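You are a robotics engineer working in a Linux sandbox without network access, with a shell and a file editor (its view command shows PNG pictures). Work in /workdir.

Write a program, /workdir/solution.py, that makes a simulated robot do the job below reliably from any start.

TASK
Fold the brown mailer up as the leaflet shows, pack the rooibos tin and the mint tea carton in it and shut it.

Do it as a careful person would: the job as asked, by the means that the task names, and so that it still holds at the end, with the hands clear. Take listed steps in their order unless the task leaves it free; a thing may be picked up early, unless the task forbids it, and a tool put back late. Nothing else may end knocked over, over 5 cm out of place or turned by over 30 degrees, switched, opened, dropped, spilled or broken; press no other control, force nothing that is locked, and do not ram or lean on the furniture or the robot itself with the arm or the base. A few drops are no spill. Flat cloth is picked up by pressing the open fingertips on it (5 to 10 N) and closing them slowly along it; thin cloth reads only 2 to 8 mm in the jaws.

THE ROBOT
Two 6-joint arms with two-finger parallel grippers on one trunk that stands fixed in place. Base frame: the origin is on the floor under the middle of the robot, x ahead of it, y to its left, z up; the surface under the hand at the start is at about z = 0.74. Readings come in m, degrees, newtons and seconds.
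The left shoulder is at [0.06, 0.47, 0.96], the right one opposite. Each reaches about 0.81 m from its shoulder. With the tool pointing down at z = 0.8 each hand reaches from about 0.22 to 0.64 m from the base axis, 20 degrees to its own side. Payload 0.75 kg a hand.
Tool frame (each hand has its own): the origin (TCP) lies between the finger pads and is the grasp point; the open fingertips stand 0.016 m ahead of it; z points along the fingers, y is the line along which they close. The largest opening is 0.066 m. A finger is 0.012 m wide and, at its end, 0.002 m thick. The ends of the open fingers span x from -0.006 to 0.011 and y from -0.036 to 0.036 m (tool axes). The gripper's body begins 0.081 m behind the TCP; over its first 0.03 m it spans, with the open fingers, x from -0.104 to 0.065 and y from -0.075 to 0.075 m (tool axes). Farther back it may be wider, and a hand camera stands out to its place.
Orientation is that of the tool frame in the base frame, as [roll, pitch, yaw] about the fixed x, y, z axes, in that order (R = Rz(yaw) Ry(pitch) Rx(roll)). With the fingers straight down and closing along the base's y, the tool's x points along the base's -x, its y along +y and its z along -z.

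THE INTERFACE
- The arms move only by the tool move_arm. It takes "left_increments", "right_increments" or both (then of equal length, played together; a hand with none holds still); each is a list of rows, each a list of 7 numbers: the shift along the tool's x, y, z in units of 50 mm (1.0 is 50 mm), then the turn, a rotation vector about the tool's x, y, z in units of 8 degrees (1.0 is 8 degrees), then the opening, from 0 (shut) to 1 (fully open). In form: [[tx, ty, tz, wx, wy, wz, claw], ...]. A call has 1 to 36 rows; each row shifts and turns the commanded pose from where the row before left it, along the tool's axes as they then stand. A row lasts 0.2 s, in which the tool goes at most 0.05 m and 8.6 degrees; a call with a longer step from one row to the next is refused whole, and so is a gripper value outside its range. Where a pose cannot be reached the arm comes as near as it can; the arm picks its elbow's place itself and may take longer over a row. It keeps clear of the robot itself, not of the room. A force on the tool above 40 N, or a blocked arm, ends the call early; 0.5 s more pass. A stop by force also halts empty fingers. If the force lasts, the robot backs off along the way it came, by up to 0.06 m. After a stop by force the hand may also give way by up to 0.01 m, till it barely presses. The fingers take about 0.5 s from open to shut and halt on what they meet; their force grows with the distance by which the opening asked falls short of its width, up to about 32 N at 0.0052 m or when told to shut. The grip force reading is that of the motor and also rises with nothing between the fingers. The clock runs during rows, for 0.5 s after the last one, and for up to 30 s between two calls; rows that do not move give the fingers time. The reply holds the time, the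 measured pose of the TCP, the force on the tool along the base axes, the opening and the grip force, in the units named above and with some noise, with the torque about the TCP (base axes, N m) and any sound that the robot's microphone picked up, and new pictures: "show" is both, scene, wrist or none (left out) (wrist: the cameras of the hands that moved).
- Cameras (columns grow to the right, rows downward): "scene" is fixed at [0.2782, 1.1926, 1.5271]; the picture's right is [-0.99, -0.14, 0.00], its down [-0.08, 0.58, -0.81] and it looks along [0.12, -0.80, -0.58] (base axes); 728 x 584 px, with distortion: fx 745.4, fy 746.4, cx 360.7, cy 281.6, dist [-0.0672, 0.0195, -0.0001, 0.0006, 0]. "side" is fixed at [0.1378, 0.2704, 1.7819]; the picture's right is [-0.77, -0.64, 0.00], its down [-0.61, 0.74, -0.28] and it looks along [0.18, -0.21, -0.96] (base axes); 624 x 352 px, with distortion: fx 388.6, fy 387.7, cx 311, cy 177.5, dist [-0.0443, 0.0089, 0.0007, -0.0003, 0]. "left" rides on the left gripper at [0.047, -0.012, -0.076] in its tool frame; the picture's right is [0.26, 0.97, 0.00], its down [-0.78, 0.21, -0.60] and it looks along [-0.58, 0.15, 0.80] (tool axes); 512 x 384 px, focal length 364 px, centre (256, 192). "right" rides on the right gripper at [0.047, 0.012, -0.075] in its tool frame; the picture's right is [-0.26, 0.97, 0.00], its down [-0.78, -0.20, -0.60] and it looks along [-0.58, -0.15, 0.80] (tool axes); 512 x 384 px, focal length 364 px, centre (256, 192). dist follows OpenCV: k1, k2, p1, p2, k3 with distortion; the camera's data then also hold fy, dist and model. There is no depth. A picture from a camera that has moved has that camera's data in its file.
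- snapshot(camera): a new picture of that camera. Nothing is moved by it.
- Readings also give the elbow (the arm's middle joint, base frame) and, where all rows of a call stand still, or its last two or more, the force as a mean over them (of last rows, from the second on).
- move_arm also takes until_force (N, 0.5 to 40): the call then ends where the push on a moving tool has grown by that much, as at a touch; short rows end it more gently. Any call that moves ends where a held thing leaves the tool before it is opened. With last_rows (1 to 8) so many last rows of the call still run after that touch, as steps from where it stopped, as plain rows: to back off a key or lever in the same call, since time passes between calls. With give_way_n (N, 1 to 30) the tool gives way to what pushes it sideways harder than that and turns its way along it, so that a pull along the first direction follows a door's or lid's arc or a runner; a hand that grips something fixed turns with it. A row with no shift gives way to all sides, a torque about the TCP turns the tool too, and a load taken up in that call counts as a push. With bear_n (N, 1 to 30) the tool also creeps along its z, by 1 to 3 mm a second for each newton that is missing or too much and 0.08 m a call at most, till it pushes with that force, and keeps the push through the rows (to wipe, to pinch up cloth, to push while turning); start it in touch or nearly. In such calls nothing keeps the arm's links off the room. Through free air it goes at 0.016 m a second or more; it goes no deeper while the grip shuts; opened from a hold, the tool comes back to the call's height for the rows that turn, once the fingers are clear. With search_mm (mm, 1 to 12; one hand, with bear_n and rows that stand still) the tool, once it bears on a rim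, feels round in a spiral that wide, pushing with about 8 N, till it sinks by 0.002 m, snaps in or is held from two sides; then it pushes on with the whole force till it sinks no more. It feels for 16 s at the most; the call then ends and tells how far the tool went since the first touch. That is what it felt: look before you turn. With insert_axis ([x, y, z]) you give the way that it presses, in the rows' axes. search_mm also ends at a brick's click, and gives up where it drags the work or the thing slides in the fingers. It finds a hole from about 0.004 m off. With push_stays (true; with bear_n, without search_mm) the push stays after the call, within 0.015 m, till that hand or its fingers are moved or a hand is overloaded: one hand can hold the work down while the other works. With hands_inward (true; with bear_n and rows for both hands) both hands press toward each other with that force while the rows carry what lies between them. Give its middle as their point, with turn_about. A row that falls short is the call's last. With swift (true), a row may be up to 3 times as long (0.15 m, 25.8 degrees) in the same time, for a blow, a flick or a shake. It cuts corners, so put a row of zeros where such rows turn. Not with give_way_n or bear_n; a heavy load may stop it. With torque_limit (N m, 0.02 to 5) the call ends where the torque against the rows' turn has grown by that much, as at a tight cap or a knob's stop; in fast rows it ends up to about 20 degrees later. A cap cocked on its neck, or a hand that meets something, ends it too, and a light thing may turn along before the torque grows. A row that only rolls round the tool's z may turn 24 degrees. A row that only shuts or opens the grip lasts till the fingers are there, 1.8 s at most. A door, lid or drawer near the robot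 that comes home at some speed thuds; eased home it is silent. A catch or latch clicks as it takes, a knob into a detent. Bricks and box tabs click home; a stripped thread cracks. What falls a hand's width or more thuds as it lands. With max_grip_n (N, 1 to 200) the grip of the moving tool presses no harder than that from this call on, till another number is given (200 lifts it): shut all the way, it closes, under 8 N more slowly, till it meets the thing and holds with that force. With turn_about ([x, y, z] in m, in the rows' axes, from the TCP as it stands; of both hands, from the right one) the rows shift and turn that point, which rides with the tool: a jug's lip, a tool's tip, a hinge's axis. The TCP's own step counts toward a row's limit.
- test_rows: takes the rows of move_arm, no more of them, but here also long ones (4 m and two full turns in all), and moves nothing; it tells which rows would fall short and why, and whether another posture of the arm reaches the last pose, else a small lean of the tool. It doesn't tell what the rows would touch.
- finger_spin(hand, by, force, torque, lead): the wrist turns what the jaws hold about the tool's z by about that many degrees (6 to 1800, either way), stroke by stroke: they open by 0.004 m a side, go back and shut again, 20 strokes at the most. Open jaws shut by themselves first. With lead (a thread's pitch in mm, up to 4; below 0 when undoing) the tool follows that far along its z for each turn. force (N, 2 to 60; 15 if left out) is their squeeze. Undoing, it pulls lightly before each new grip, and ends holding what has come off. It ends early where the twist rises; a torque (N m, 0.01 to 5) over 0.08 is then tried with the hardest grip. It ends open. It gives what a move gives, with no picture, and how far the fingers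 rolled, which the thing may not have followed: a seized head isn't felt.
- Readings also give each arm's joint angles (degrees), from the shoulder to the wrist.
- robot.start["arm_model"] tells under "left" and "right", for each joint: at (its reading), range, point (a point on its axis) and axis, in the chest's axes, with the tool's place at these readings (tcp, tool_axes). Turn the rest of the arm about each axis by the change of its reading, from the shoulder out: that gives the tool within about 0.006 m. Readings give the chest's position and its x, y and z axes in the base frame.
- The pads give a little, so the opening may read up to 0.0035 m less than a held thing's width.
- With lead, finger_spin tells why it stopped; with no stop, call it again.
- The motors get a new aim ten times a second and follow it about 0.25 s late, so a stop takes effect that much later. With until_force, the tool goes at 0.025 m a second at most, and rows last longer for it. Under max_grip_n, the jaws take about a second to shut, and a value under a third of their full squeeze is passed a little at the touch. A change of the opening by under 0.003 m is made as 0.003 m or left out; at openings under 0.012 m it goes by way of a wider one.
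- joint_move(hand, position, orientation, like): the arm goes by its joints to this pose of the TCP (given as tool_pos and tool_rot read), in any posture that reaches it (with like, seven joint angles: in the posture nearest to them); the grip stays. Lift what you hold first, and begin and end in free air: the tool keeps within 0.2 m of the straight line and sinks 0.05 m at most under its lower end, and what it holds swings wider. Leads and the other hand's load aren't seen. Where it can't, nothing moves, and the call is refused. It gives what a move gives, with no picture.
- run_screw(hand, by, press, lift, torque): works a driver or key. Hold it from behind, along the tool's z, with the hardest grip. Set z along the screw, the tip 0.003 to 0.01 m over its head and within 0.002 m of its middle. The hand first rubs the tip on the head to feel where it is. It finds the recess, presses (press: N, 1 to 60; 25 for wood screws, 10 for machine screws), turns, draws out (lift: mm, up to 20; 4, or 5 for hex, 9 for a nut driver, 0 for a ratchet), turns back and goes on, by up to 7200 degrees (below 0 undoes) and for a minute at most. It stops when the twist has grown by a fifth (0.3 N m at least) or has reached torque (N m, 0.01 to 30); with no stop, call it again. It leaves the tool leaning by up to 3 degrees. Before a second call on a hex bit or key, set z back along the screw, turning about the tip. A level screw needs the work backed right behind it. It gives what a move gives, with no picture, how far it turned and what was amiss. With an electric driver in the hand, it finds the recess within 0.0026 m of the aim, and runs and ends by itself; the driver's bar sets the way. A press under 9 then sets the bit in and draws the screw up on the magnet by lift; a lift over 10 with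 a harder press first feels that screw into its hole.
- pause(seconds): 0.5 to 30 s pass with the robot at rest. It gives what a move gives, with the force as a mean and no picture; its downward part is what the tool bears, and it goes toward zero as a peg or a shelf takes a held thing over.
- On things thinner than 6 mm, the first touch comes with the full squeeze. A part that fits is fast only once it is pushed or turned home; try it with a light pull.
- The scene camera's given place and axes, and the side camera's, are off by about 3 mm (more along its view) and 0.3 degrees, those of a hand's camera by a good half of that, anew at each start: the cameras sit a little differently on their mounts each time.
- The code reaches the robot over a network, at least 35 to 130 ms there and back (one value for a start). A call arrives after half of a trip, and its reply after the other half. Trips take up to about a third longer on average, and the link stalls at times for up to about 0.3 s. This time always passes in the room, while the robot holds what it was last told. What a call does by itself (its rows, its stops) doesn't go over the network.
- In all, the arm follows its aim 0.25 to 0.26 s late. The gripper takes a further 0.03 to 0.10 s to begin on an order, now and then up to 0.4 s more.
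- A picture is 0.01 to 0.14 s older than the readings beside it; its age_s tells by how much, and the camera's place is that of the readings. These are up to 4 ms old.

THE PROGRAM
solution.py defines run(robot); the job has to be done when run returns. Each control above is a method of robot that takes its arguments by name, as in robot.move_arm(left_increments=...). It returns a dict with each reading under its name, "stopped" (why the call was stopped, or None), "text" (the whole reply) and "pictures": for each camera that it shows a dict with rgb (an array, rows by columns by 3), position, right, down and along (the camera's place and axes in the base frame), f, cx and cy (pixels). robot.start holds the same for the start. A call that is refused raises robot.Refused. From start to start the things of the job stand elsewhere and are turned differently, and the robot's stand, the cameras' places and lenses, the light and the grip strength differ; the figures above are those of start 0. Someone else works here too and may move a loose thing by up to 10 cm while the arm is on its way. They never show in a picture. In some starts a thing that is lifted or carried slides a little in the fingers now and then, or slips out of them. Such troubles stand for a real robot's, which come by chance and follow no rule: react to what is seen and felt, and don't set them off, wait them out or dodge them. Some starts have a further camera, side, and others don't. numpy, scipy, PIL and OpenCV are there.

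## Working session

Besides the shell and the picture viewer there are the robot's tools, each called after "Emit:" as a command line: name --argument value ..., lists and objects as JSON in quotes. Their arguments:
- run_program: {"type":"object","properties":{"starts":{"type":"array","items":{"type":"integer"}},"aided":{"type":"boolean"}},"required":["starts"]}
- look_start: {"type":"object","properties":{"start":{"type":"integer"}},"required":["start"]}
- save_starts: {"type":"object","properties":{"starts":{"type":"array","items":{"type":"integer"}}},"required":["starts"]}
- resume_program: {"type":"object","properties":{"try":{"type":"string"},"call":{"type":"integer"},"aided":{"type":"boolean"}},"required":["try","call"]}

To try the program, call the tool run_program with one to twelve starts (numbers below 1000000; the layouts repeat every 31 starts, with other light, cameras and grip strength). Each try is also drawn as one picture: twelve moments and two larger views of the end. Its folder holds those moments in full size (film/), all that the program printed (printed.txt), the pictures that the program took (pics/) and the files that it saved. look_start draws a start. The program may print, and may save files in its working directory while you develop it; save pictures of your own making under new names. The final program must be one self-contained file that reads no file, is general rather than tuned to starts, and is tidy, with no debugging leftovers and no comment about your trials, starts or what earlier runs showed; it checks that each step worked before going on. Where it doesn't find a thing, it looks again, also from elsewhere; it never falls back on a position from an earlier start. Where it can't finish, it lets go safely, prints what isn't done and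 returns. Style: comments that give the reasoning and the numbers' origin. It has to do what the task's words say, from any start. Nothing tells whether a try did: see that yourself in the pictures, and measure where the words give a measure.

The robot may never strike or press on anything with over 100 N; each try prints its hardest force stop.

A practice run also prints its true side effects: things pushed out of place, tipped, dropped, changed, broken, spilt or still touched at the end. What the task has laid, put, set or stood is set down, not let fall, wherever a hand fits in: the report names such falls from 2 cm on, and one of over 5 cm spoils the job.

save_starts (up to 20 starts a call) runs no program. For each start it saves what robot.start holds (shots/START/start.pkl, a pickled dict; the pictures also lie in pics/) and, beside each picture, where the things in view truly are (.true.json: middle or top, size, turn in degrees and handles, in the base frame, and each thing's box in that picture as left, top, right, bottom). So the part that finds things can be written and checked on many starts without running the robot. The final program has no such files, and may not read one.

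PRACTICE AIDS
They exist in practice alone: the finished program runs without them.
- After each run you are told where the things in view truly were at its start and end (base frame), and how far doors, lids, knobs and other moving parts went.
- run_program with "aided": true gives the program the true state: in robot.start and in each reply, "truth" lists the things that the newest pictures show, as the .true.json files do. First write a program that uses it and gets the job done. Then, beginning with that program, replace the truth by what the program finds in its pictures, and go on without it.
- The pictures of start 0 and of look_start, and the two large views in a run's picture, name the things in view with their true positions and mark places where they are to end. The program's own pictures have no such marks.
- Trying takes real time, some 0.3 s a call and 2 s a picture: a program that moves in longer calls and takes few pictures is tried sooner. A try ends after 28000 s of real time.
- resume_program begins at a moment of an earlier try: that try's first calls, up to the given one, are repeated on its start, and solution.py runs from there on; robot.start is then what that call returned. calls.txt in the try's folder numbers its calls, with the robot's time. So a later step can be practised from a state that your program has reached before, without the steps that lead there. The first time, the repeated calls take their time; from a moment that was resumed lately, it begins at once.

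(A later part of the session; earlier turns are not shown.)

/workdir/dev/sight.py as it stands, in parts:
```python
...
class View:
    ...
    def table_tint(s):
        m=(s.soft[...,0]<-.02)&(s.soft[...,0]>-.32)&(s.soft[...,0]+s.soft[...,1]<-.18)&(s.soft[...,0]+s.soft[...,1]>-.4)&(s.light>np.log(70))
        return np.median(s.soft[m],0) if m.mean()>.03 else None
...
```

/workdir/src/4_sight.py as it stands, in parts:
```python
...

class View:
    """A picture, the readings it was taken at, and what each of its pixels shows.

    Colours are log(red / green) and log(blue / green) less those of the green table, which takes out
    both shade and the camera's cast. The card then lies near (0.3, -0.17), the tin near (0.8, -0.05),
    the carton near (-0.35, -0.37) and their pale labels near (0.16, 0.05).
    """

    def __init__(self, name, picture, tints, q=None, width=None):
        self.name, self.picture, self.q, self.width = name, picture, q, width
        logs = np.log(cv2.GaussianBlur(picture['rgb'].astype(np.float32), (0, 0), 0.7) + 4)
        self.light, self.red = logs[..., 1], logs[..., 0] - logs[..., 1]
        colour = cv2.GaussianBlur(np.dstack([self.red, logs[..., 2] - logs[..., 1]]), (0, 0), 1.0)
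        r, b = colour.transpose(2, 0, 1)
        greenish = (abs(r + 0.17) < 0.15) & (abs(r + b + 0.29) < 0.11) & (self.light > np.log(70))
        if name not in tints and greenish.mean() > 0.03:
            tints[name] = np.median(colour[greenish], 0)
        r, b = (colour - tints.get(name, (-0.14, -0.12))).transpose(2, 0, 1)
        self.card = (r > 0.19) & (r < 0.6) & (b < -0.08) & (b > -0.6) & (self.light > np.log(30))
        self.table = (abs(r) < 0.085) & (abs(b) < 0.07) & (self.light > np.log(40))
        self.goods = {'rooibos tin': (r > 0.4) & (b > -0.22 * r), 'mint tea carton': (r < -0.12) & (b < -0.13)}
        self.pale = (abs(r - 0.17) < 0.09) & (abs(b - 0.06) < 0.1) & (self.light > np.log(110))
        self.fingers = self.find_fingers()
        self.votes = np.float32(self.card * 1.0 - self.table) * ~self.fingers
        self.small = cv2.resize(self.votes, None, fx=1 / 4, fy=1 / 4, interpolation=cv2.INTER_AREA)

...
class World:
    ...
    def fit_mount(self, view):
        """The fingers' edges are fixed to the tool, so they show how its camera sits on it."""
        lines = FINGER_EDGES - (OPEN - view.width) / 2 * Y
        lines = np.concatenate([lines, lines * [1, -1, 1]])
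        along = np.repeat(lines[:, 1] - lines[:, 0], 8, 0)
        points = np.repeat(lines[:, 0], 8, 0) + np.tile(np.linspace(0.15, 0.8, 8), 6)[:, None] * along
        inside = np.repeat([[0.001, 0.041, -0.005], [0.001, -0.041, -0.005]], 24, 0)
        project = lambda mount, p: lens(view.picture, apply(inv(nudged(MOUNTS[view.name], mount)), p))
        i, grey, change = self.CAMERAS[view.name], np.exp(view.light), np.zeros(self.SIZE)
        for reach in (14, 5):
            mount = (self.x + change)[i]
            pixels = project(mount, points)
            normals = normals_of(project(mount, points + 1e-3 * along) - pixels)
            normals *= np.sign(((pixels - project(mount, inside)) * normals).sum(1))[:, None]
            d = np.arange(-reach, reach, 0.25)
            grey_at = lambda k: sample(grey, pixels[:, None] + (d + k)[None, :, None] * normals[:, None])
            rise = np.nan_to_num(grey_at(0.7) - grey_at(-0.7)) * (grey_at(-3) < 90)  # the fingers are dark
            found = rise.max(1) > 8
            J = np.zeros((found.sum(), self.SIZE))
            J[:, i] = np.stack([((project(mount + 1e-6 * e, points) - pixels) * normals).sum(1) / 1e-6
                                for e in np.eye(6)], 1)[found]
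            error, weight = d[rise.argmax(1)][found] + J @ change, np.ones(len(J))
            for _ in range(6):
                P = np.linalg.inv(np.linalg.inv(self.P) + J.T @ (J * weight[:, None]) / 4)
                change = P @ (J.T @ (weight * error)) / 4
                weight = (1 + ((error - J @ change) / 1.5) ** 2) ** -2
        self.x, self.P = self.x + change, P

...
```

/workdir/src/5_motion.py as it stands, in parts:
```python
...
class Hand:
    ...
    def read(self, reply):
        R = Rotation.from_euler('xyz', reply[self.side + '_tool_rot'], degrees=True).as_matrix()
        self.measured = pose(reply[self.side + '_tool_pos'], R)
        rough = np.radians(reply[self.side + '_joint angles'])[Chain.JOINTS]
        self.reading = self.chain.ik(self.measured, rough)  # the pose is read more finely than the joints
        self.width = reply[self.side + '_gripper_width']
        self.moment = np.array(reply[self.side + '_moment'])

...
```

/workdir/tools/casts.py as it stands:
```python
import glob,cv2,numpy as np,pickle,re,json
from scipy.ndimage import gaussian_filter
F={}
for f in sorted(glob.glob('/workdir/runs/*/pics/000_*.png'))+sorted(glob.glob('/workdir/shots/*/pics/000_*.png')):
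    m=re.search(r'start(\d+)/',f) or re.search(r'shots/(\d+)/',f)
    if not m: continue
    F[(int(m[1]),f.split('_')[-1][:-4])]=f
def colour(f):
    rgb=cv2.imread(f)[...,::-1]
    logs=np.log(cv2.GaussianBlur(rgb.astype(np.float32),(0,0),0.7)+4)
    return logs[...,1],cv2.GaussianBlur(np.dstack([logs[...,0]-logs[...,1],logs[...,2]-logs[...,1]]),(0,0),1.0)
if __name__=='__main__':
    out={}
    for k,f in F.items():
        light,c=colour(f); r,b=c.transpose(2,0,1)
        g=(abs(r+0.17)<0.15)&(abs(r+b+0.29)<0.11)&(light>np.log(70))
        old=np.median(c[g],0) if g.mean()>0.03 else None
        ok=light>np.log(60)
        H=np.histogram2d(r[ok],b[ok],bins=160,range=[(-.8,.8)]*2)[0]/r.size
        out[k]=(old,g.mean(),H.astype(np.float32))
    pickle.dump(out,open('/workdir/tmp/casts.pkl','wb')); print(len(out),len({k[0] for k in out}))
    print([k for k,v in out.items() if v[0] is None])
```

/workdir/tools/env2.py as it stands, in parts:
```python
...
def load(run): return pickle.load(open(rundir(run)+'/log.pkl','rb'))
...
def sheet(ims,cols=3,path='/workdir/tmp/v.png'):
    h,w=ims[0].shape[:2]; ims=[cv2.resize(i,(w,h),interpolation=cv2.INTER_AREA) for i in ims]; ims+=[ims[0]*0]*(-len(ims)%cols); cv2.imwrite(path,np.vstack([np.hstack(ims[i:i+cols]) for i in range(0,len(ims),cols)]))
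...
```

```bash
cd /workdir && cat src/7_pack.py; head -60 src/1_geometry.py
```

```text
# ---------------------------------------------------------------------------------------------------
# Moving the tin and the carton
# ---------------------------------------------------------------------------------------------------

# The jaws across a thing's width, their ends 5 mm over its underside. The lean keeps the camera off the lid.
GRASP = at([0, 0, 0.005], tilt(0, 12, 180), TIP)
# From here the hand's camera has the whole thing in view.
INSPECT = shifted(GRASP, x=0.03, z=0.09)
HALF_TURN = pose([0, 0, 0], turn(Z, 180))
# Each thing goes on its own side of the tray, with room for a finger between them and for the tuck in front.
PACKED = pose([0.004, 0.032, THICK])
# The way down into the tray and out again, under the lid's lean and over the walls, and a view into it.
INTO_TRAY = [at([x, y, z], tilt(0, lean, 180), TIP) for x, y, z, lean in
             ((-0.03, 0.14, 0.12, 28), (-0.025, 0, 0.085, 28), (-0.015, 0, 0.045, 19))]
LOOK_IN = at([-0.02, 0.01, 0.16], tilt(0, 28, 180), TIP)
# Where a hand goes to look for a thing that no camera has seen (base frame).
LOOKOUTS = [pose([x, y, TABLE + 0.17], tilt(0, 0, yaw)) for x, y, yaw in
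            ((0.3, 0.3, 0), (0.42, 0.3, 160), (0.33, 0.42, 0), (0.42, 0.42, 140), (0.36, 0.3, 90), (0.36, 0.3, -90))]
# The hand's turn and the shift that draw a thing away from the robot's plate, or into the arm's reach.
FROM_PLATE, FROM_AFAR = (tilt(180, 15, 0), 0.045 * X), (tilt(0, 27, 90), -0.07 * X)
# The parts of the table that the mailer or a low part of a hand passes over: x from, x to, greatest |y|.
WORK_AREA = [(0.17, 0.61, 0.17), (0.22, 0.555, 0.255), (0.32, 0.49, 0.29), (0.32, 0.41, 0.37)]


class Thing:
    """The tin or the carton, the hand that moves it, and where it was last seen (base frame)."""

    def __init__(self, name, bot):
        self.name, self.bot, self.width = name, bot, GOODS[name][1]
        self.pose = self.hand = None
        self.in_tray = self.packed = False

    def sight(self, views, floor=TABLE):
        """The best fit in these views, or None. A hand's camera is nearer and counts for more."""
        fits = [(overlap + 0.2 * (view.name in SIDES), T) for view in views
                for overlap, T in [self.bot.world.find_goods(view, self.name, floor)] if overlap > 0.45]
        return max(fits, key=lambda fit: fit[0])[1] if fits else None

    def follow(self, views):
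        """Note it if the fixed camera has a clear view of the thing somewhere else."""
        overlap, T = (0, None) if self.in_tray or self.pose is None else self.bot.world.find_goods(views[-1], self.name)
        if overlap > 0.7 and gap(T, self.pose)[0] > 0.02:
            self.pose = T

    def seek(self):
        bot = self.bot
        for T in [None] + LOOKOUTS:
            for hand in bot.hands if T is not None else ():
                with suppress(Trouble):
                    hand.plan().swing(hand.from_base(sided(hand.side, T)), OPEN).stay(2).run()
            self.pose = self.sight(bot.snap([*bot.fixed_cameras, *SIDES]))
            if self.pose is not None:
                return
        raise Unfinished(f'the {self.name} is nowhere to be seen')

    def approach(self, T):
        return self.hand.plan().swing(shifted(T @ INSPECT, z=0.02), OPEN).line(T @ INSPECT)

    def handle(self, T):
        """The thing's pose as its hand sees it, turned end for end if that is the easier way to take it."""
        hand, ways = self.hand, []
        for way in (hand.from_base(T), hand.from_base(T) @ HALF_TURN):
            try:
                plan = self.approach(way).line(way @ GRASP)
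            except Trouble:
                continue
            room = min(self.room_to_plate(way), self.bot.room_to_card(hand, plan.q, OPEN, standing=True), 0.03)
            clear = self.bot.world.clear[cells(apply(hand.to_base(way @ GRASP), hand_points(hand.side, OPEN)))].mean()
            ways.append((room + 0.03 * clear + 1e-4 * hand.chain.room(plan.q), way))
        if not ways:
            raise Trouble(f'the {self.name} is out of reach')
        return max(ways, key=lambda way: way[0])[1]

    def room_to_plate(self, T):
        return distance_to_plate(apply(self.hand.to_base(T @ GRASP), hand_points(self.hand.side, OPEN)))

    def draw_out(self, R, shift):
        """Slide a thing that the jaws cannot get at, with a fingertip on it."""
        hand = self.hand
        T = at(self.pose[:3, 3] + GOODS_HEIGHT * Z, R, TIP)
        on, off = hand.from_base(T), hand.from_base(shifted(T, *shift))
        plan = hand.plan().swing(shifted(off, z=0.09), 0).line(shifted(on, z=0.07))
        plan.press(on, 6).line(off, step=0.008).relax().by(z=0.07).run()
        self.pose = shifted(self.pose, *shift)

    def locate(self):
        """Bring the hand over the thing and look, until the thing is where the hand expects it.

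        Returns its pose as the hand sees it. Once the tray is folded, a thing that was lost may lie in it.
        """
        hand, bot = self.hand, self.bot
        nearest = lambda T: min((hand.from_base(self.pose) @ half for half in (np.eye(4), HALF_TURN)),
                                key=lambda way: gap(way, T)[1])
        for _ in range(6):
            if self.in_tray or (self.pose is None and {'left outer', 'right outer'} <= bot.known):
                look_in(hand.plan().swing(INTO_TRAY[0], OPEN))
                if self.in_tray:
                    return nearest(PACKED)
            if self.pose is None:
                self.seek()
            try:
                T = self.handle(self.pose)
            except Trouble:
                self.draw_out(*(FROM_AFAR if self.pose[0, 3] > 0.4 else FROM_PLATE))
                continue
            if bot.room_to_card(hand, hand.plan().swing(T @ GRASP).q, OPEN, standing=True) < 0.003:
                self.draw_out(tilt(0, 12, 180), 0.06 * np.sign(self.pose[1, 3] - bot.world.mailer()[1, 3]) * Y)
                continue
            self.approach(T).stay(2).run()
            self.pose = self.sight(bot.snap([hand.side]))
            if self.pose is not None and gap(nearest(T), T)[0] < 0.015 and gap(nearest(T), T)[1] < 20:
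                if self.room_to_plate(nearest(T)) > 0.01:
                    return nearest(T)
                self.draw_out(*FROM_PLATE)
        raise Trouble(f'the {self.name} is not seen clearly')

    def take(self):
        """Grip the thing with 15 N, which does not dent the carton. Returns the pose that it was taken at."""
        hand, T = self.hand, self.locate() @ GRASP
        plan = hand.plan().line(INTO_TRAY[1], opening=self.width + 0.012) if self.in_tray else hand.plan()
        plan.line(shifted(T, z=0.03), step=0.015).stay(1).run()
        expected, self.pose = self.pose, self.sight(self.bot.snap([hand.side]))
        if self.pose is None or gap(self.pose, expected)[0] > 0.02:
            raise Trouble(f'the {self.name} is no longer under the hand')
        plan = hand.plan().line(T, step=0.008).stay(1)
        if self.in_tray and self.bot.room_to_card(hand, plan.q, plan.opening, standing=True) < -0.004:
            raise Trouble(f'the jaws do not fit round the {self.name}')
        plan.run()
        hand.plan().stay(7, 0).run(max_grip_n=15)
        check_grip(hand, self.width - 0.005, self.width + 0.003, 'the ' + self.name)
        return T

    def carry(self, plan):
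        self.pose = None
        plan.run(carrying=True)
        check_grip(self.hand, self.width - 0.005, self.width + 0.003, 'the ' + self.name)

    def set_down(self, T):
        hand = self.hand
        self.carry(hand.plan().line(shifted(T, z=0.012), step=0.012).line(T, push=-3 * Z, step=0.004))
        hand.plan().relax().stay(4, self.width + 0.007).run(max_grip_n=200)
        self.pose = hand.to_base(T @ inv(GRASP))
        hand.plan().line(shifted(T, z=0.03)).run()

    def move(self, route, goal):
        """Take the thing along the route to the goal. If that fails with it in the hand, it is put back."""
        hand, origin = self.hand, self.take()
        try:
            way = route(hand.plan(), origin)
            self.carry(way)
            self.set_down(goal)
        except Trouble:
            if hand.width > self.width - 0.005 and hand.opening == 0:
                plan = hand.plan().relax()
                if self.pose is None:
                    reached = np.argmin([np.linalg.norm(q - hand.reading) for q, _, _ in way.steps])
                    for step in way.steps[reached::-1]:
                        plan.add(*step)
                plan.run()
                self.set_down(origin)
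            raise


def footprint(T, margin):
    """The map's cells under a thing, and those within the margin of it."""
    local = apply(inv(T), np.dstack([MAP, np.full(MAP.shape[:2], TABLE)]))
    return (abs(local[..., :2]) < np.max(list(GOODS.values()), 0) / 2 + margin).all(2)


def needed_area(bot):
    """The work area, and the blank's way to it while it is flat."""
    area = np.zeros(MAP.shape[:2], np.uint8)
    for first, last, half_width in WORK_AREA:
        area[(MAP[..., 0] > first) & (MAP[..., 0] < last) & (abs(MAP[..., 1]) < half_width)] = 1
    if bot.world.angle('back') < 10:
        for t in np.linspace(0, 1, 20):
            paint_blank(area, between(bot.world.mailer(), FOR_BACK, t), 1.04)
    return area > 0


def in_the_way(thing):
    return thing.pose is None or (needed_area(thing.bot) & footprint(thing.pose, 0.003)).any()


def clear_table(bot):
    for thing in bot.things:
        if in_the_way(thing):
            park(thing)
            bot.watch()


def park(thing):
    """Put a thing that lies in the way on a bare part of the table that is not needed: near where it is,
    and if possible within 0.5 m of the shoulder, where the hand can take it at any turn."""
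    bot, hand = thing.bot, thing.hand
    thing.locate()
    if in_the_way(thing):
        free = (bot.world.bare | footprint(thing.pose, 0.025)) & ~needed_area(bot)
        free = cv2.erode(np.uint8(free), np.ones((21, 13), np.uint8)) > 0  # 105 x 65 mm
        places = MAP[free][::3]
        way, reach = (np.linalg.norm(places - p[:2], axis=1) for p in (thing.pose[:, 3], hand.chain.points[0]))
        for x, y in places[np.argsort(way + 5 * np.maximum(reach - 0.5, 0))]:
            try:
                goal = thing.handle(on_table(x, y)) @ GRASP
            except Trouble:
                continue
            if thing.room_to_plate(goal @ inv(GRASP)) > 0.02:
                break
        else:
            raise Trouble(f'there is no room to put the {thing.name} aside')
        thing.move(lambda plan, T: plan.line(shifted(T, z=0.035)).swing(shifted(goal, z=0.035)), goal)
        hand.plan().line(goal @ inv(GRASP) @ INSPECT).run()


def look_in(plan):
    """End a plan with a look into the tray. Note what lies in it, and what of that lies in its place.

    A thing has to keep to its own half, and 8 mm from the walls that a wing or the tuck flap slides down.
    """
    hand = plan.hand
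    plan.line(LOOK_IN).stay(2).run()
    views = hand.bot.snap([hand.side])
    for thing in hand.bot.things:
        T = thing.sight(views, TABLE + THICK)
        if T is not None and (abs(hand.from_base(T)[:2, 3]) < [WALL, OUTER]).all():
            x, y, _ = apply(thing.hand.from_base(T), goods_corners(thing.name)).T
            thing.pose, thing.in_tray, thing.packed = T, True, x.min() > -0.05 and -0.004 < y.min() < y.max() < 0.073
        elif thing.in_tray:
            thing.pose, thing.in_tray, thing.packed = None, False, False
    hand.plan().line(INTO_TRAY[0]).run()


def pack(thing):
    hand, T = thing.hand, PACKED @ GRASP

    def route(plan, origin):
        plan.line(shifted(origin, z=0.01))
        if not thing.in_tray:
            plan.line(shifted(origin, z=0.035)).swing(shifted(T, -0.04, 0.23, 0.095))
            plan.line(shifted(T, -0.035, 0.1, 0.092), shifted(T, -0.012, 0, 0.092), shifted(T, -0.003, 0, 0.06))
        return plan

    square_tray(thing.bot)
    if thing.in_tray:
        look_in(hand.plan().swing(INTO_TRAY[0], OPEN))
    if not thing.packed:
        thing.move(route, T)
        thing.in_tray = True
        look_in(hand.plan().line(shifted(T, -0.012, 0, 0.09)))


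# ---------------------------------------------------------------------------------------------------
# Closing
# ---------------------------------------------------------------------------------------------------

def hold_tray(hand):
    """Hold the tray down with a fingertip on each of the two things in it."""
    hand.plan().swing(INTO_TRAY[0], OPEN).line(*INTO_TRAY[1:]).run()
    hold(hand, at([-0.014, 0, THICK + GOODS_HEIGHT], tilt(0, 12, 180), TIP), 16)


def leave_tray(hand):
    return hand.plan().relax().line(*INTO_TRAY[::-1]).retire()


def crease_tuck(hand):
    """Take the tuck flap by its faces, from the side, and turn it over to 110 degrees.

    Up there only the fixed camera has it in view, maybe edge on and before the leaflet's brown drawings.
    So it is the grip that tells whether the flap has come along; only after a slip is it searched for.
    """
    def grip(angle):
        M = panel('tuck', back=90, lid=lid_angle(hand.bot), tuck=angle)
        return at(apply(M, [TUCK + 0.032, 0.058, 0]), frame(-Y - 0.2 * M[:3, 0], x=M[:3, 0]), TIP)

    first = hand.angle('tuck')
    hold_tray(hand.other)
    hand.plan().swing(backed(grip(first), 0.075), 0.05).line(grip(first), step=0.015).stay(4, 0).run()
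    check_grip(hand, 0.0008, 0.006, 'the tuck flap')
    hand.plan().line(*map(grip, np.linspace(first, 110, 15)[1:])).stay(10).run()
    check_grip(hand, 0.0008, 0.006, 'the tuck flap')
    hand.world.expect({'tuck': 61})
    hand.bot.known.add('tuck')
    hand.plan().line(*map(grip, (100, 90, 80, 70, 62))).stay(3, 0.03).back(0.125).run()
    leave_tray(hand.other).run()


# The way of the finger that sweeps a wing in: out from the wing's crease and inside the lid (mm).
WING_SWEEP = [(75, -26), (43, -24), (44, 0), (42, 19), (33, 31), (18, 39), (2, 41), (-16, 38)]


def fold_wing(hand):
    """Like an ear, at the height where the wing is widest."""
    def place(out, inside, opening=50):
        x = WALL - 0.048 * cs(lid_angle(hand.bot))[1] + (opening / 2 - inside) / 1e3
        return at([x, WING + out / 1e3, 0.113], tilt(-90, 78, -90), TIP)

    way, (out, inside) = [place(*p) for p in WING_SWEEP], WING_SWEEP[-1]
    hold_tray(hand.other)
    plan = hand.plan().swing(shifted(way[0], y=0.015, z=0.01), 0.05).line(way[1], step=0.015).line(*way[2:], step=0.006)
    plan = pinch(plan, lambda inside, opening: place(out, inside, opening), inside)
    plan.line(place(10, 36, 60), shifted(place(75, 36, 60), z=0.01), step=0.015).run()
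    leave_tray(hand.other).run()


def lean_lid(hand):
    """Crease the lid's hinge by pressing straight down on the tuck's crease; that needs no hold."""
    def place(angle, above=0.0):
        M = panel('tuck', back=90, lid=angle, tuck=hand.angle('tuck') + 4)
        return at(apply(M, [TUCK + 0.006, 0, -THICK / 2 - 0.002]) + above * Z, tilt(0, 16, 180), TIP)

    first = lid_angle(hand.bot)
    hand.bot.known.discard('tuck')  # it comes down into the view of the hands' cameras
    plan = hand.plan().swing(shifted(place(first, 0.025), y=0.16), OPEN).line(place(first, 0.014))
    plan.line(*map(place, np.linspace(first, 40, 8)), push=-3.5 * Z, step=0.008)
    plan.line(*map(place, np.linspace(40, 71, 7)), push=-3 * Z, step=0.008).stay(20)
    for angle, force in ((60, 2), (50, 1), (41, 0)):
        plan.line(place(angle), push=-force * Z, step=0.012)
    plan.line(place(38, 0.02), step=0.012).by(y=0.16, z=0.01).run()


# An open finger behind the back wall, which takes the push that curls the tuck under.
BACKSTOP = at([0.064, 0, 0.038], turn(X, -40) @ tilt(0, -15, 0), TIP)
# Angles of the lid and the tuck that bring the tuck's edge down just inside the front wall.
CLOSING = np.array([(42, 62), (43, 80), (45, 96), (49, 108), (54, 113), (61, 113), (68, 111)], float)


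def corner_grip(lid, tuck):
    """The jaws astride the tuck's crease, a finger 30 mm down the tuck and one 20 mm down the lid: pose,
    opening, and the force that holds both creases (0.17 N m at 115 degrees, 0.24 N m at 70)."""
    on_lid, on_tuck = (panel(name, back=90, lid=lid, tuck=tuck) for name in ('lid', 'tuck'))
    p, q = apply(on_tuck, [TUCK + 0.03, 0, -THICK / 2]), apply(on_lid, [TUCK - 0.02, 0, -THICK / 2])
    curl, length = max(0.17 * (tuck - 60) / 55 / 0.03, 0), TUCK - LID
    lower = (np.clip(0.24 * (lid - 35) / 35, 0, 0.26) - curl * (0.03 + length * cs(tuck)[0])) / (length - 0.02)
    R = frame(np.cross(Y, q - p), x=Y) @ turn(Y, -np.interp(lid + tuck, [104, 150], [15, 5]))
    return at((p + q) / 2 + 0.008 * Y, R, TIP), np.linalg.norm(p - q), curl * on_tuck[:3, 2] + lower * on_lid[:3, 2]


def lid_press(angle, lean):
    return at(apply(panel('lid', back=90, lid=angle), [TUCK - 0.02, 0, -THICK / 2]), tilt(0, lean, -90), pad(1, 0.05))


def curl_tuck(hand):
    """Curl the tuck under and steer it in behind the front wall."""
    bot, backer, way = hand.bot, hand.other, CLOSING.copy()
    way[0] = lid_angle(bot), hand.angle('tuck')
    T, opening, _ = corner_grip(*way[0])
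    bot.run(hand.plan().swing(shifted(T, y=0.14, z=0.04), opening).line(shifted(T, z=0.04), shifted(T, z=0.012)),
            backer.plan().swing(shifted(BACKSTOP, 0.025, 0.12, 0.03), OPEN))
    bot.run(hand.plan().line(T, step=0.008),
            backer.plan().line(shifted(BACKSTOP, 0.012, 0.01), BACKSTOP, step=0.01))
    correction = np.zeros(3)
    for i in range(len(way) - 1):
        plan, backing = hand.plan(), backer.plan()
        for t in quarters(i, i + 1):
            T, opening, force = corner_grip(*blend(way, t))
            plan.line(shifted(T, *correction), opening=opening, push=0.7 * force)
            backing.line(BACKSTOP, push=-np.clip(0.7 * force[0], 1, 4) * X)
        bot.run(plan.stay(1), backing)
        # The arm is soft and the creases' force is known only roughly, so what it lags by is added.
        correction = np.clip(correction + 0.7 * (apply(T, TIP) - apply(hand.now, TIP)) * [1, 0, 1], -0.02, 0.02)
    bot.run(hand.plan().line(lid_press(71, 35), lid_press(74, 20), opening=0.05, push=-3 * Z, step=0.006),
            backer.plan().relax())


def shut_lid(hand):
    """Press the lid home. It stays down by more than 70 degrees only if the tuck is in already."""
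    bot, backer = hand.bot, hand.other
    curl = lid_angle(bot) < 70
    if curl:
        curl_tuck(hand)
    else:
        hand.plan().swing(shifted(lid_press(74, 20), z=0.05), 0.05).line(lid_press(74, 20)).run()
    plan = hand.plan()
    for angle, lean, force in ((78, 15, 4), (82, 10, 5), (86, 8, 6), (90, 8, 7), (92, 8, 10)):
        plan.line(lid_press(angle, lean), push=-force * Z, step=0.006)
    plan.stay(15).relax().by(z=0.05, step=0.01).run()
    if curl:
        backer.plan().line(shifted(BACKSTOP, 0.012, 0.01), shifted(BACKSTOP, 0.025, 0.12, 0.03)).run()
"""Folds a die-cut mailer, packs the rooibos tin and the mint tea carton in it, and shuts it.

The mailer is modelled as rigid panels on hinges. One filter fits its pose and hinge angles, and the
errors of the arms' readings, to the pictures. Every fold is a path given in the mailer's own frame;
it is followed by a look, and is repeated if the look shows that it has not held.

Lengths are in metres and angles in degrees, unless a name or a comment says otherwise.
"""
import re
from contextlib import suppress
from itertools import combinations

import cv2
import numpy as np
from scipy.ndimage import map_coordinates
from scipy.optimize import minimize
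from scipy.spatial.transform import Rotation

SIDES = ('left', 'right')
X, Y, Z = np.eye(3)
NO_FORCE = np.zeros(3)
TABLE = 0.74


class Trouble(Exception):
    """A step has gone wrong; it may be tried again."""


class Unfinished(Exception):
    """A step has failed too often."""


# ---------------------------------------------------------------------------------------------------
# Poses (4 x 4 matrices)
# ---------------------------------------------------------------------------------------------------

def pose(p, R=np.eye(3)):
    T = np.eye(4)
    T[:3, :3], T[:3, 3] = R, p
    return T


def inv(T):
    return pose(-T[:3, :3].T @ T[:3, 3], T[:3, :3].T)


def apply(T, points):
    return np.asarray(points, float) @ T[:3, :3].T + T[:3, 3]


def unit(v):
    return np.asarray(v, float) / np.linalg.norm(v)


def cs(angle):
    return np.cos(np.radians(angle)), np.sin(np.radians(angle))


def rodrigues(vector):
    return cv2.Rodrigues(np.asarray(vector, float))[0]
```

```bash
cd /workdir && cat > tmp/c4.py <<'E'
import sys; sys.path.insert(0,'/workdir/tools')
from casts import *
from scipy.ndimage import uniform_filter,maximum_filter
np.set_printoptions(precision=3,suppress=True,linewidth=200)
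c=np.arange(160)*.01-.795
def tint(f):
    light,col=colour(f); r,b=col.transpose(2,0,1); ok=light>np.log(40)
    H=np.histogram2d(r[ok],b[ok],bins=160,range=[(-.8,.8)]*2)[0]/r.size
    S=uniform_filter(H,9)*81; G=cv2.GaussianBlur(H,(0,0),2)
    pk=np.argwhere((G==maximum_filter(G,9))&(S>0.03)); P=np.array([(c[i],c[j],S[i,j]) for i,j in pk])
    t=P[0,:2]; tab=(abs(col-t)<.085).all(2)&ok
    return [*np.median(col[tab],0),np.exp(np.median(light[tab])),P[0,2]]
for run,cam in (('099_start620009','right'),('099_start620009','left'),('102_start167','right'),('096_start145','side'),('102_start160','left'),('102_start163','scene'),('102_start170','right')):
    fs=sorted(glob.glob(f'/workdir/runs/{run}/pics/*_{cam}.png'),key=lambda f:int(f.split('/')[-1].split('_')[0]))
    T=np.array([tint(f) for f in fs]); print(run,cam,len(fs))
    if len(fs): print(np.round(T[:30,:2]*100).astype(int).T,np.round(T[:30,2]).astype(int),sep='\n')
E
ls runs | grep -E "620009|start145"; python3 tmp/c4.py
```

```text
096_start145
099_start620009
099_start620009 right 43
[[-11 -10 -10 -10 -10 -10  -9 -10 -10 -10 -10 -10 -10  -9 -11 -11 -11 -10  -9  -8  -9  -9  -9  -8 -10  -9 -10  -9 -10 -10]
 [-20 -20 -21 -20 -21 -21 -21 -20 -20 -20 -20 -20 -20 -19 -20 -20 -19 -21 -19 -20 -19 -19 -19 -20 -19 -19 -19 -20 -19 -19]]
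[60 59 61 57 59 62 59 66 65 58 57 61 58 59 62 62 54 52 58 60 58 57 55 56 58 60 54 50 57 53]
099_start620009 left 43
[[-13 -13 -13 -13 -13 -13 -13 -13 -12 -13 -13 -13 -13 -12 -13 -13 -13 -13 -13 -12 -13 -13 -13 -12 -13 -13 -13 -13 -13 -13]
 [-16 -16 -16 -16 -16 -16 -16 -16 -16 -15 -15 -15 -16 -16 -16 -16 -16 -16 -16 -17 -16 -16 -16 -17 -16 -16 -16 -17 -16 -16]]
[109 114 113 114 110 107 116 113 113 113 112 126 111 113 121 123 104  99  97 101 106 106 103 106 120 108 106  96 102 115]
102_start167 right 36
[[-17 -17 -16 -16 -17 -17 -16 -16 -16 -16 -16 -17 -17 -16 -16 -17 -16 -16 -17 -17 -16 -16 -17 -16 -16 -17 -17 -16 -16 -17]
 [  4   4   4   4   4   4   5   5   4   4   4   4   4   5   5   4   4   4   4   4   5   5   4   4   4   4   4   5   5   4]]
[137 126 144 132 117 132 134 132 136 132 127 114 133 128 125 125 140 140 126 121 125 129 117 140 126 124 134 124 121 119]
096_start145 side 3
[[  4   4   4]
 [-23 -23 -23]]
[108 108 106]
102_start160 left 48
[[-16 -16 -16 -16 -16 -16 -16 -16 -16 -16 -15 -16 -16 -16 -16 -15 -16 -16 -15 -16 -15 -16 -16 -15 -16 -15 -16 -15 -15 -15]
 [-11 -11 -11 -11 -11 -11 -10 -10 -10 -10 -10 -10 -10 -10 -10 -10 -10 -10 -10 -10 -10 -10 -10 -10 -11 -10 -11 -10 -11 -10]]
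[129 128 120 121 122 126 119 146 149 123 127 132 144 124 137 129 119 138 126 145 123 142 131 132 108 145 120 136 130 141]
102_start163 scene 36
[[-18 -18 -18 -18 -18 -18 -18 -18 -18 -18 -18 -18 -18 -18 -18 -18 -18 -18 -18 -18 -18 -18 -18 -18 -18 -18 -18 -18 -18 -18]
 [ -2  -1  -2  -2  -2  -2  -2  -2  -2  -2  -2  -2  -2  -1  -1  -1  -1  -1  -1  -1  -1  -1  -1  -1  -1  -1  -2  -2  -1  -1]]
[124 122 121 122 123 122 123 122 123 123 121 120 124 121 125 124 125 122 122 122 122 120 121 119 120 120 120 121 121 121]
102_start170 right 44
[[-15 -15 -14 -15 -15 -15 -15 -15 -15 -15 -15 -15 -15 -14 -15 -15 -15 -14 -14 -14 -15 -14 -15 -15 -15 -15 -15 -14 -15 -14]
 [ -7  -8  -7  -7  -8  -7  -7  -7  -7  -7  -7  -8  -7  -7  -7  -8  -8  -9  -8  -8  -8  -9  -7  -7  -7  -8  -7  -8  -7  -7]]
[159 161 164 175 161 157 158 159 176 143 160 138 153 156 150 145 155 141 159 153 165 147 150 154 158 132 157 141 153 144]
```

```bash
cd /workdir && cat > tmp/c5.py <<'E'
import sys; sys.path.insert(0,'/workdir/tools')
from casts import *
np.set_printoptions(precision=3,suppress=True,linewidth=200)
R=pickle.load(open('/workdir/tmp/c3.pkl','rb')); out=[]
for k,f in F.items():
    light,col=colour(f); t=np.array(R[k][:2]); row=[]
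    for gate in (light>0,light>np.median(light)-0.5):
        H,e,_=np.histogram2d(*col[gate].T,100,[(-.5,.5)]*2); S=cv2.boxFilter(H,-1,(7,7),normalize=False)/light.size
        c=(e[1:]+e[:-1])/2; near=(abs(c[:,None]-t[0])<.07)&(abs(c[None]-t[1])<.07)
        row+=[S[near].max(),S[~near&(c[:,None]<t[0]+.0)].max()]
    out.append((k,row))
A=np.array([r for _,r in out])
for j in range(4):
    o=np.argsort(A[:,j]*(1 if j%2==0 else -1))[:6]; print([(out[i][0],round(A[i,j],4)) for i in o])
E
python3 tmp/c5.py
```

```text
[((700031, 'side'), np.float64(0.0496)), ((700040, 'side'), np.float64(0.0552)), ((700094, 'side'), np.float64(0.0584)), ((700000, 'side'), np.float64(0.0646)), ((154, 'side'), np.float64(0.0746)), ((700092, 'side'), np.float64(0.0778))]
[((700014, 'left'), np.float64(0.0734)), ((700025, 'side'), np.float64(0.0183)), ((700012, 'right'), np.float64(0.0143)), ((700014, 'scene'), np.float64(0.0132)), ((700069, 'scene'), np.float64(0.0126)), ((700086, 'scene'), np.float64(0.0123))]
[((700031, 'side'), np.float64(0.0481)), ((700040, 'side'), np.float64(0.0525)), ((700094, 'side'), np.float64(0.0575)), ((700000, 'side'), np.float64(0.0642)), ((154, 'side'), np.float64(0.0683)), ((700092, 'side'), np.float64(0.0685))]
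[((700014, 'left'), np.float64(0.0734)), ((700025, 'side'), np.float64(0.0177)), ((700012, 'right'), np.float64(0.0143)), ((700014, 'right'), np.float64(0.0119)), ((700092, 'scene'), np.float64(0.0095)), ((700078, 'right'), np.float64(0.0093))]
```

```bash
cd /workdir && python3 - <<'E'
import cv2,numpy as np,pickle,sys
sys.path.insert(0,'tools')
from casts import F
ks=[(700014,'left'),(700014,'right'),(700014,'scene'),(700025,'side'),(700012,'right'),(700031,'side'),(700094,'side'),(620009,'right'),(700049,'right')]
ims=[]
for k in ks:
    im=cv2.resize(cv2.imread(F[k]),(512,384)); cv2.putText(im,str(k),(5,20),0,0.6,(0,0,255),2); ims.append(im)
cv2.imwrite('tmp/v.png',np.vstack([np.hstack(ims[i:i+3]) for i in range(0,9,3)]))
D=pickle.load(open('tmp/casts.pkl','rb')); H=D[(700014,'left')][2]; print(np.round(H[55:90:2,55:85:2]*1000).astype(int))
E
```

```text
[[ 0  0  0  0  0  0  0  0  0  0  0  0  0  0  0]
 [ 0  0  0  0  0  0  0  0  0  0  0  0  0  0  0]
 [ 0  0  0  0  0  0  0  0  0  0  0  0  0  0  0]
 [ 0  0  0  0  0  0  0  0  0  0  0  0  0  0  0]
 [ 0  0  0  0  0  0  0  0  0  0  0  0  0  0  0]
 [ 0  0  0  0  0  0  0  0  0  0  0  0  0  0  0]
 [ 0  0  0  0  0  0  0  0  0  0  0  0  0  0  0]
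 [ 0  0  0  0  0  0  0  0  0  0  0  0  0  0  0]
 [ 0  0  0  0  0  0  0  0  0  0  0  0  0  0  0]
 [ 0  0  0  0  0  0  0  0  0  0  0  0  0  0  0]
 [ 0  0  0  1  0  0  0  0  0  0  0  0  0  0  0]
 [ 0  0  2  8  0  0  0  0  0  0  0  0  0  0  0]
 [ 0  3 36 22  0  0  0  5  2  0  0  0  0  0  0]
 [ 0  0  8  4  0  0  5  2  0  0  0  0  0  0  0]
 [ 0  0  1  0  0  1  3  0  0  0  0  0  0  0  0]
 [ 0  0  0  0  0  1  3  0  0  0  0  0  0  0  0]
 [ 0  0  0  0  0  1  1  0  0  0  0  0  0  0  0]
 [ 0  0  0  0  1  1  0  0  3  0  0  0  0  0  0]]
```

View /workdir/tmp/v.png

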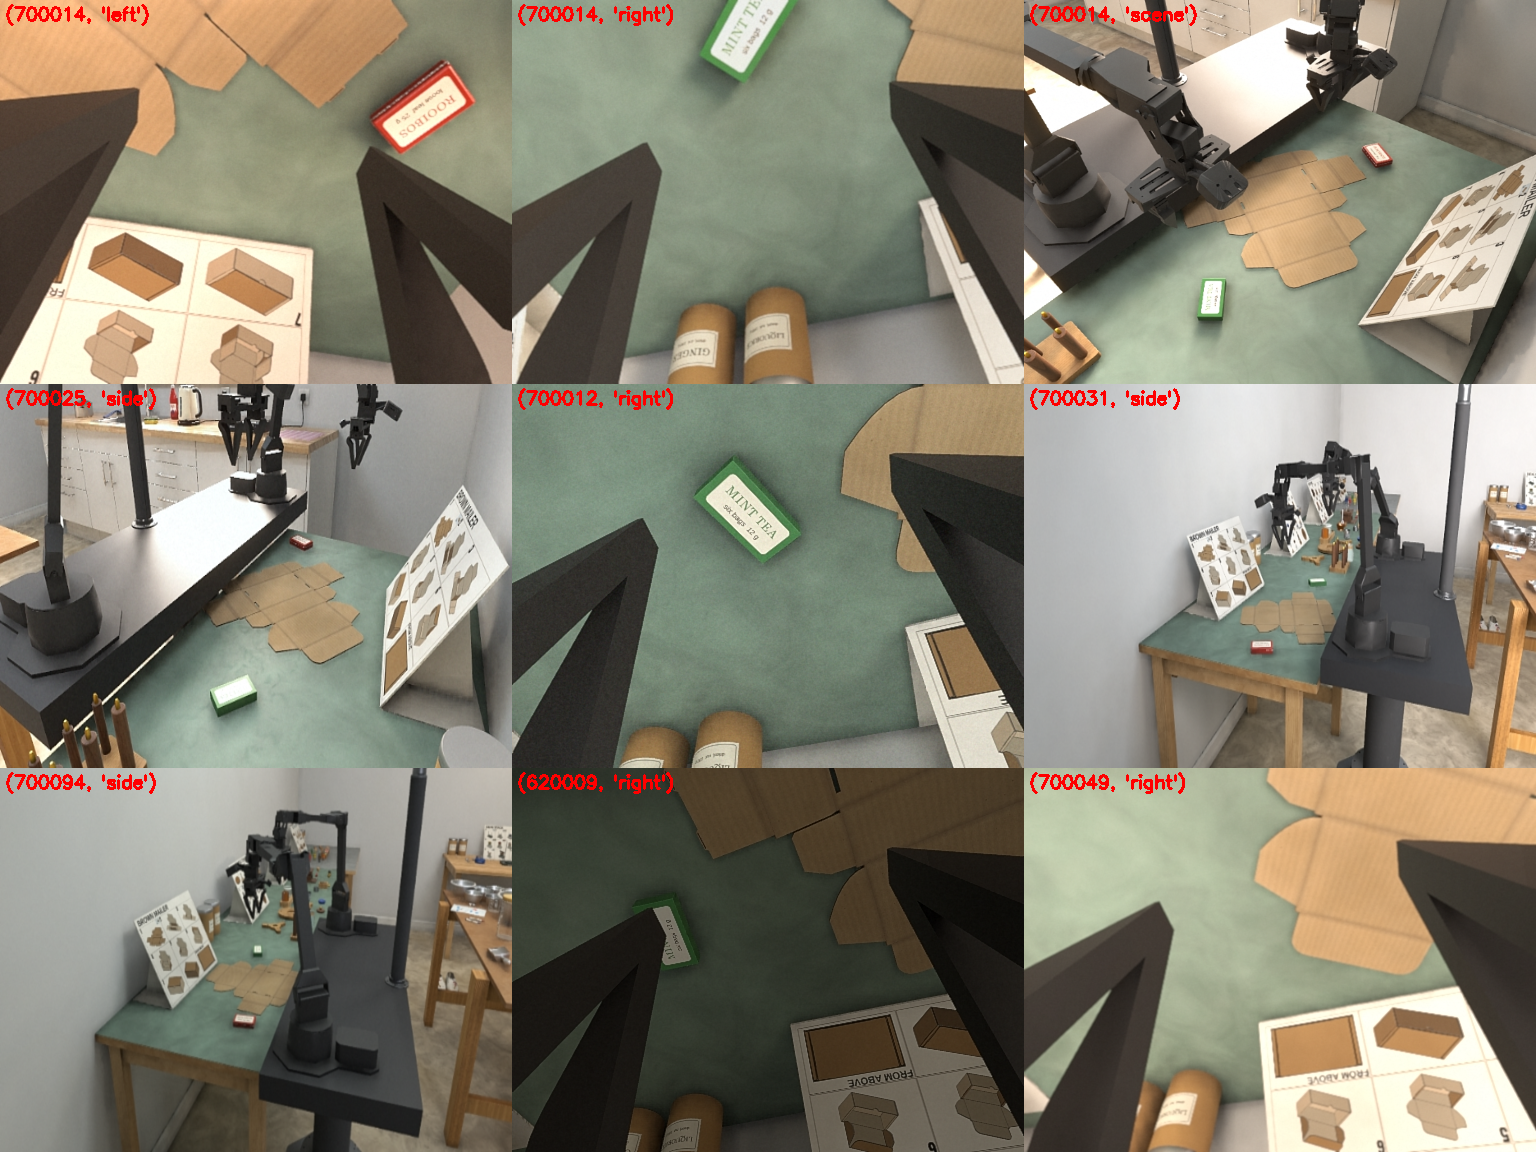

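```bash
cd /workdir && cp -r src keep/src_102 && python3 - <<'E'
import sys; sys.path.insert(0,'tools'); from ed import *
sub('src/4_sight.py',
('''class View:
    """A picture, the readings it was taken at, and what each of its pixels shows.

    Colours are log(red / green) and log(blue / green) less those of the green table, which takes out
    both shade and the camera's cast. The card then lies near (0.3, -0.17), the tin near (0.8, -0.05),
    the carton near (-0.35, -0.37) and their pale labels near (0.16, 0.05).
    """
''','''def table_tint(colours):
    """The table's colour and brightness. Whatever the cast, it is the least red colour to fill 3 % of a picture."""
    colours = colours[::2, ::2].reshape(-1, 3)
    counts, steps, _ = np.histogram2d(*colours[:, :2].T, 100, [(-0.5, 0.5)] * 2)
    share = cv2.boxFilter(counts, -1, (7, 7), normalize=False) / len(colours)
    tint = steps[np.argwhere(share >= min(0.03, share.max()))[0]]
    for _ in range(4):  # from the fringe of that colour to its middle
        tint = np.median(colours[(abs(colours[:, :2] - tint[:2]) < 0.07).all(1)], 0)
    return tint


class View:
    """A picture, the readings it was taken at, and what each of its pixels shows.

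    Colours are log(red / green) and log(blue / green) less those of the green table, which takes out
    both shade and the camera's cast. The card then lies near (0.3, -0.17), the tin near (0.8, -0.05),
    the carton near (-0.35, -0.37) and their pale labels near (0.16, 0.05). Light is log(green) less the table's.
    """
'''),
('''        self.light, self.red = logs[..., 1], logs[..., 0] - logs[..., 1]
        colour = cv2.GaussianBlur(np.dstack([self.red, logs[..., 2] - logs[..., 1]]), (0, 0), 1.0)
        r, b = colour.transpose(2, 0, 1)
        greenish = (abs(r + 0.17) < 0.15) & (abs(r + b + 0.29) < 0.11) & (self.light > np.log(70))
        if name not in tints and greenish.mean() > 0.03:
            tints[name] = np.median(colour[greenish], 0)
        r, b = (colour - tints.get(name, (-0.14, -0.12))).transpose(2, 0, 1)
        self.card = (r > 0.19) & (r < 0.6) & (b < -0.08) & (b > -0.6) & (self.light > np.log(30))
        self.table = (abs(r) < 0.085) & (abs(b) < 0.07) & (self.light > np.log(40))
''','''        ratios = logs[..., ::2] - logs[..., 1:2]
        colours = np.dstack([cv2.GaussianBlur(ratios, (0, 0), 1.0), logs[..., 1]])
        if name not in tints:
            tints[name] = table_tint(colours)
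        (r, b, self.light), self.red = (colours - tints[name]).transpose(2, 0, 1), ratios[..., 0]
        self.card = (r > 0.19) & (r < 0.6) & (b < -0.08) & (b > -0.6) & (self.light > np.log(0.23))
        self.table = (abs(r) < 0.085) & (abs(b) < 0.07) & (self.light > np.log(0.3))
'''),
('(self.light > np.log(110))','(self.light > np.log(0.85))'),
('(grey_at(-3) < 90)  # the fingers are dark\n            found = rise.max(1) > 8','(grey_at(-3) < 0.7)  # the fingers are dark\n            found = rise.max(1) > 0.06'))
E
grep -n "light\|tints" src/*.py | grep -v "^src/4_sight.py:\(7\|8\|9\)[0-9]:" | grep -v "slight\|lightly" ; cat > tmp/c6.py <<'E'
exec(open('/workdir/tools/env2.py').read())
from casts import F
import json
def view(k,tints=None):
    f=F[k]; p=json.load(open(f[:-4]+'.json')); p['rgb']=cv2.imread(f)[...,::-1].copy()
    for a,b in (('f',364),('cx',256),('cy',192)): p.setdefault(a,b)
    tints={}; v=View(k[1],p,tints,None,0.0659); return v,tints[k[1]]
def cls(v):
    im=v.picture['rgb'][...,::-1].copy(); im[v.card]=(0,140,255); im[v.table]=(0,200,0); im[v.pale]=(255,255,255); im[v.goods['rooibos tin']]=(0,0,255); im[v.goods['mint tea carton']]=(255,0,0); return cv2.resize(im,(512,384))
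if __name__=='__main__':
    ims=[]
    for k in [(700014,'left'),(700014,'right'),(700014,'scene'),(700025,'side'),(167,'right'),(145,'side'),(700094,'side'),(620009,'right'),(700049,'right')]:
        v,t=view(k); print(k,t[:2],np.exp(t[2])); ims.append(cls(v))
    sheet(ims,3)
    R=pickle.load(open('/workdir/tmp/c3.pkl','rb'))
    for k in F:
        v,t=view(k); d=t-[*R[k][:2],np.log(R[k][3])]
        if abs(d[:2]).max()>0.01 or abs(d[2])>0.05: print('differs',k,t,d)
E
python3 tmp/c6.py
```

```text
src/4_sight.py:105:        mask = np.zeros(self.light.shape, np.uint8)
src/4_sight.py:119:        light, red, card = ((sample(image, line - aside) + sample(image, line) + sample(image, line + aside)) / 3
src/4_sight.py:120:                            for image in (self.light, self.red, np.float32(self.card)))
src/4_sight.py:122:        even = np.exp(-((light[:, i - 8] - light[:, i - 4]) / 0.12) ** 2)
src/4_sight.py:123:        contrast = abs(light[:, i - 2] - light[:, i + 2]) + 2 * np.maximum(red[:, i - 2] - red[:, i + 2], 0)
src/4_sight.py:125:        slope = np.nan_to_num(np.hypot(light[:, i - 1] - light[:, i + 1], red[:, i - 1] - red[:, i + 1]))
src/4_sight.py:278:        shown = ((local[:, 2] > 0.03) & (pixels > 4).all(1) & (pixels < np.subtract(view.light.shape[::-1], 5)).all(1)
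src/4_sight.py:364:        i, grey, change = self.CAMERAS[view.name], np.exp(view.light), np.zeros(self.SIZE)
src/4_sight.py:416:        camera, (height, width) = self.camera(view), view.light.shape
src/5_motion.py:180:        self.tints = {}      # the table's colour in each camera
src/5_motion.py:259:        return View(name, picture, self.tints, *((hand.reading, hand.width) if hand else ()))
(700014, 'left') [-0.005 -0.195] 153.38007
(700014, 'right') [-0.083 -0.147] 152.01848
(700014, 'scene') [-0.07  -0.143] 154.8117
(700025, 'side') [-0.113 -0.093] 161.06271
(167, 'right') [-0.165  0.04 ] 136.643
(145, 'side') [ 0.044 -0.232] 108.67659
(700094, 'side') [-0.169 -0.122] 123.53406
(620009, 'right') [-0.106 -0.202] 59.725803
(700049, 'right') [-0.052 -0.163] 189.59608
differs (700008, 'side') [-0.135 -0.128  4.656] [ 0.    -0.001 -0.056]
```

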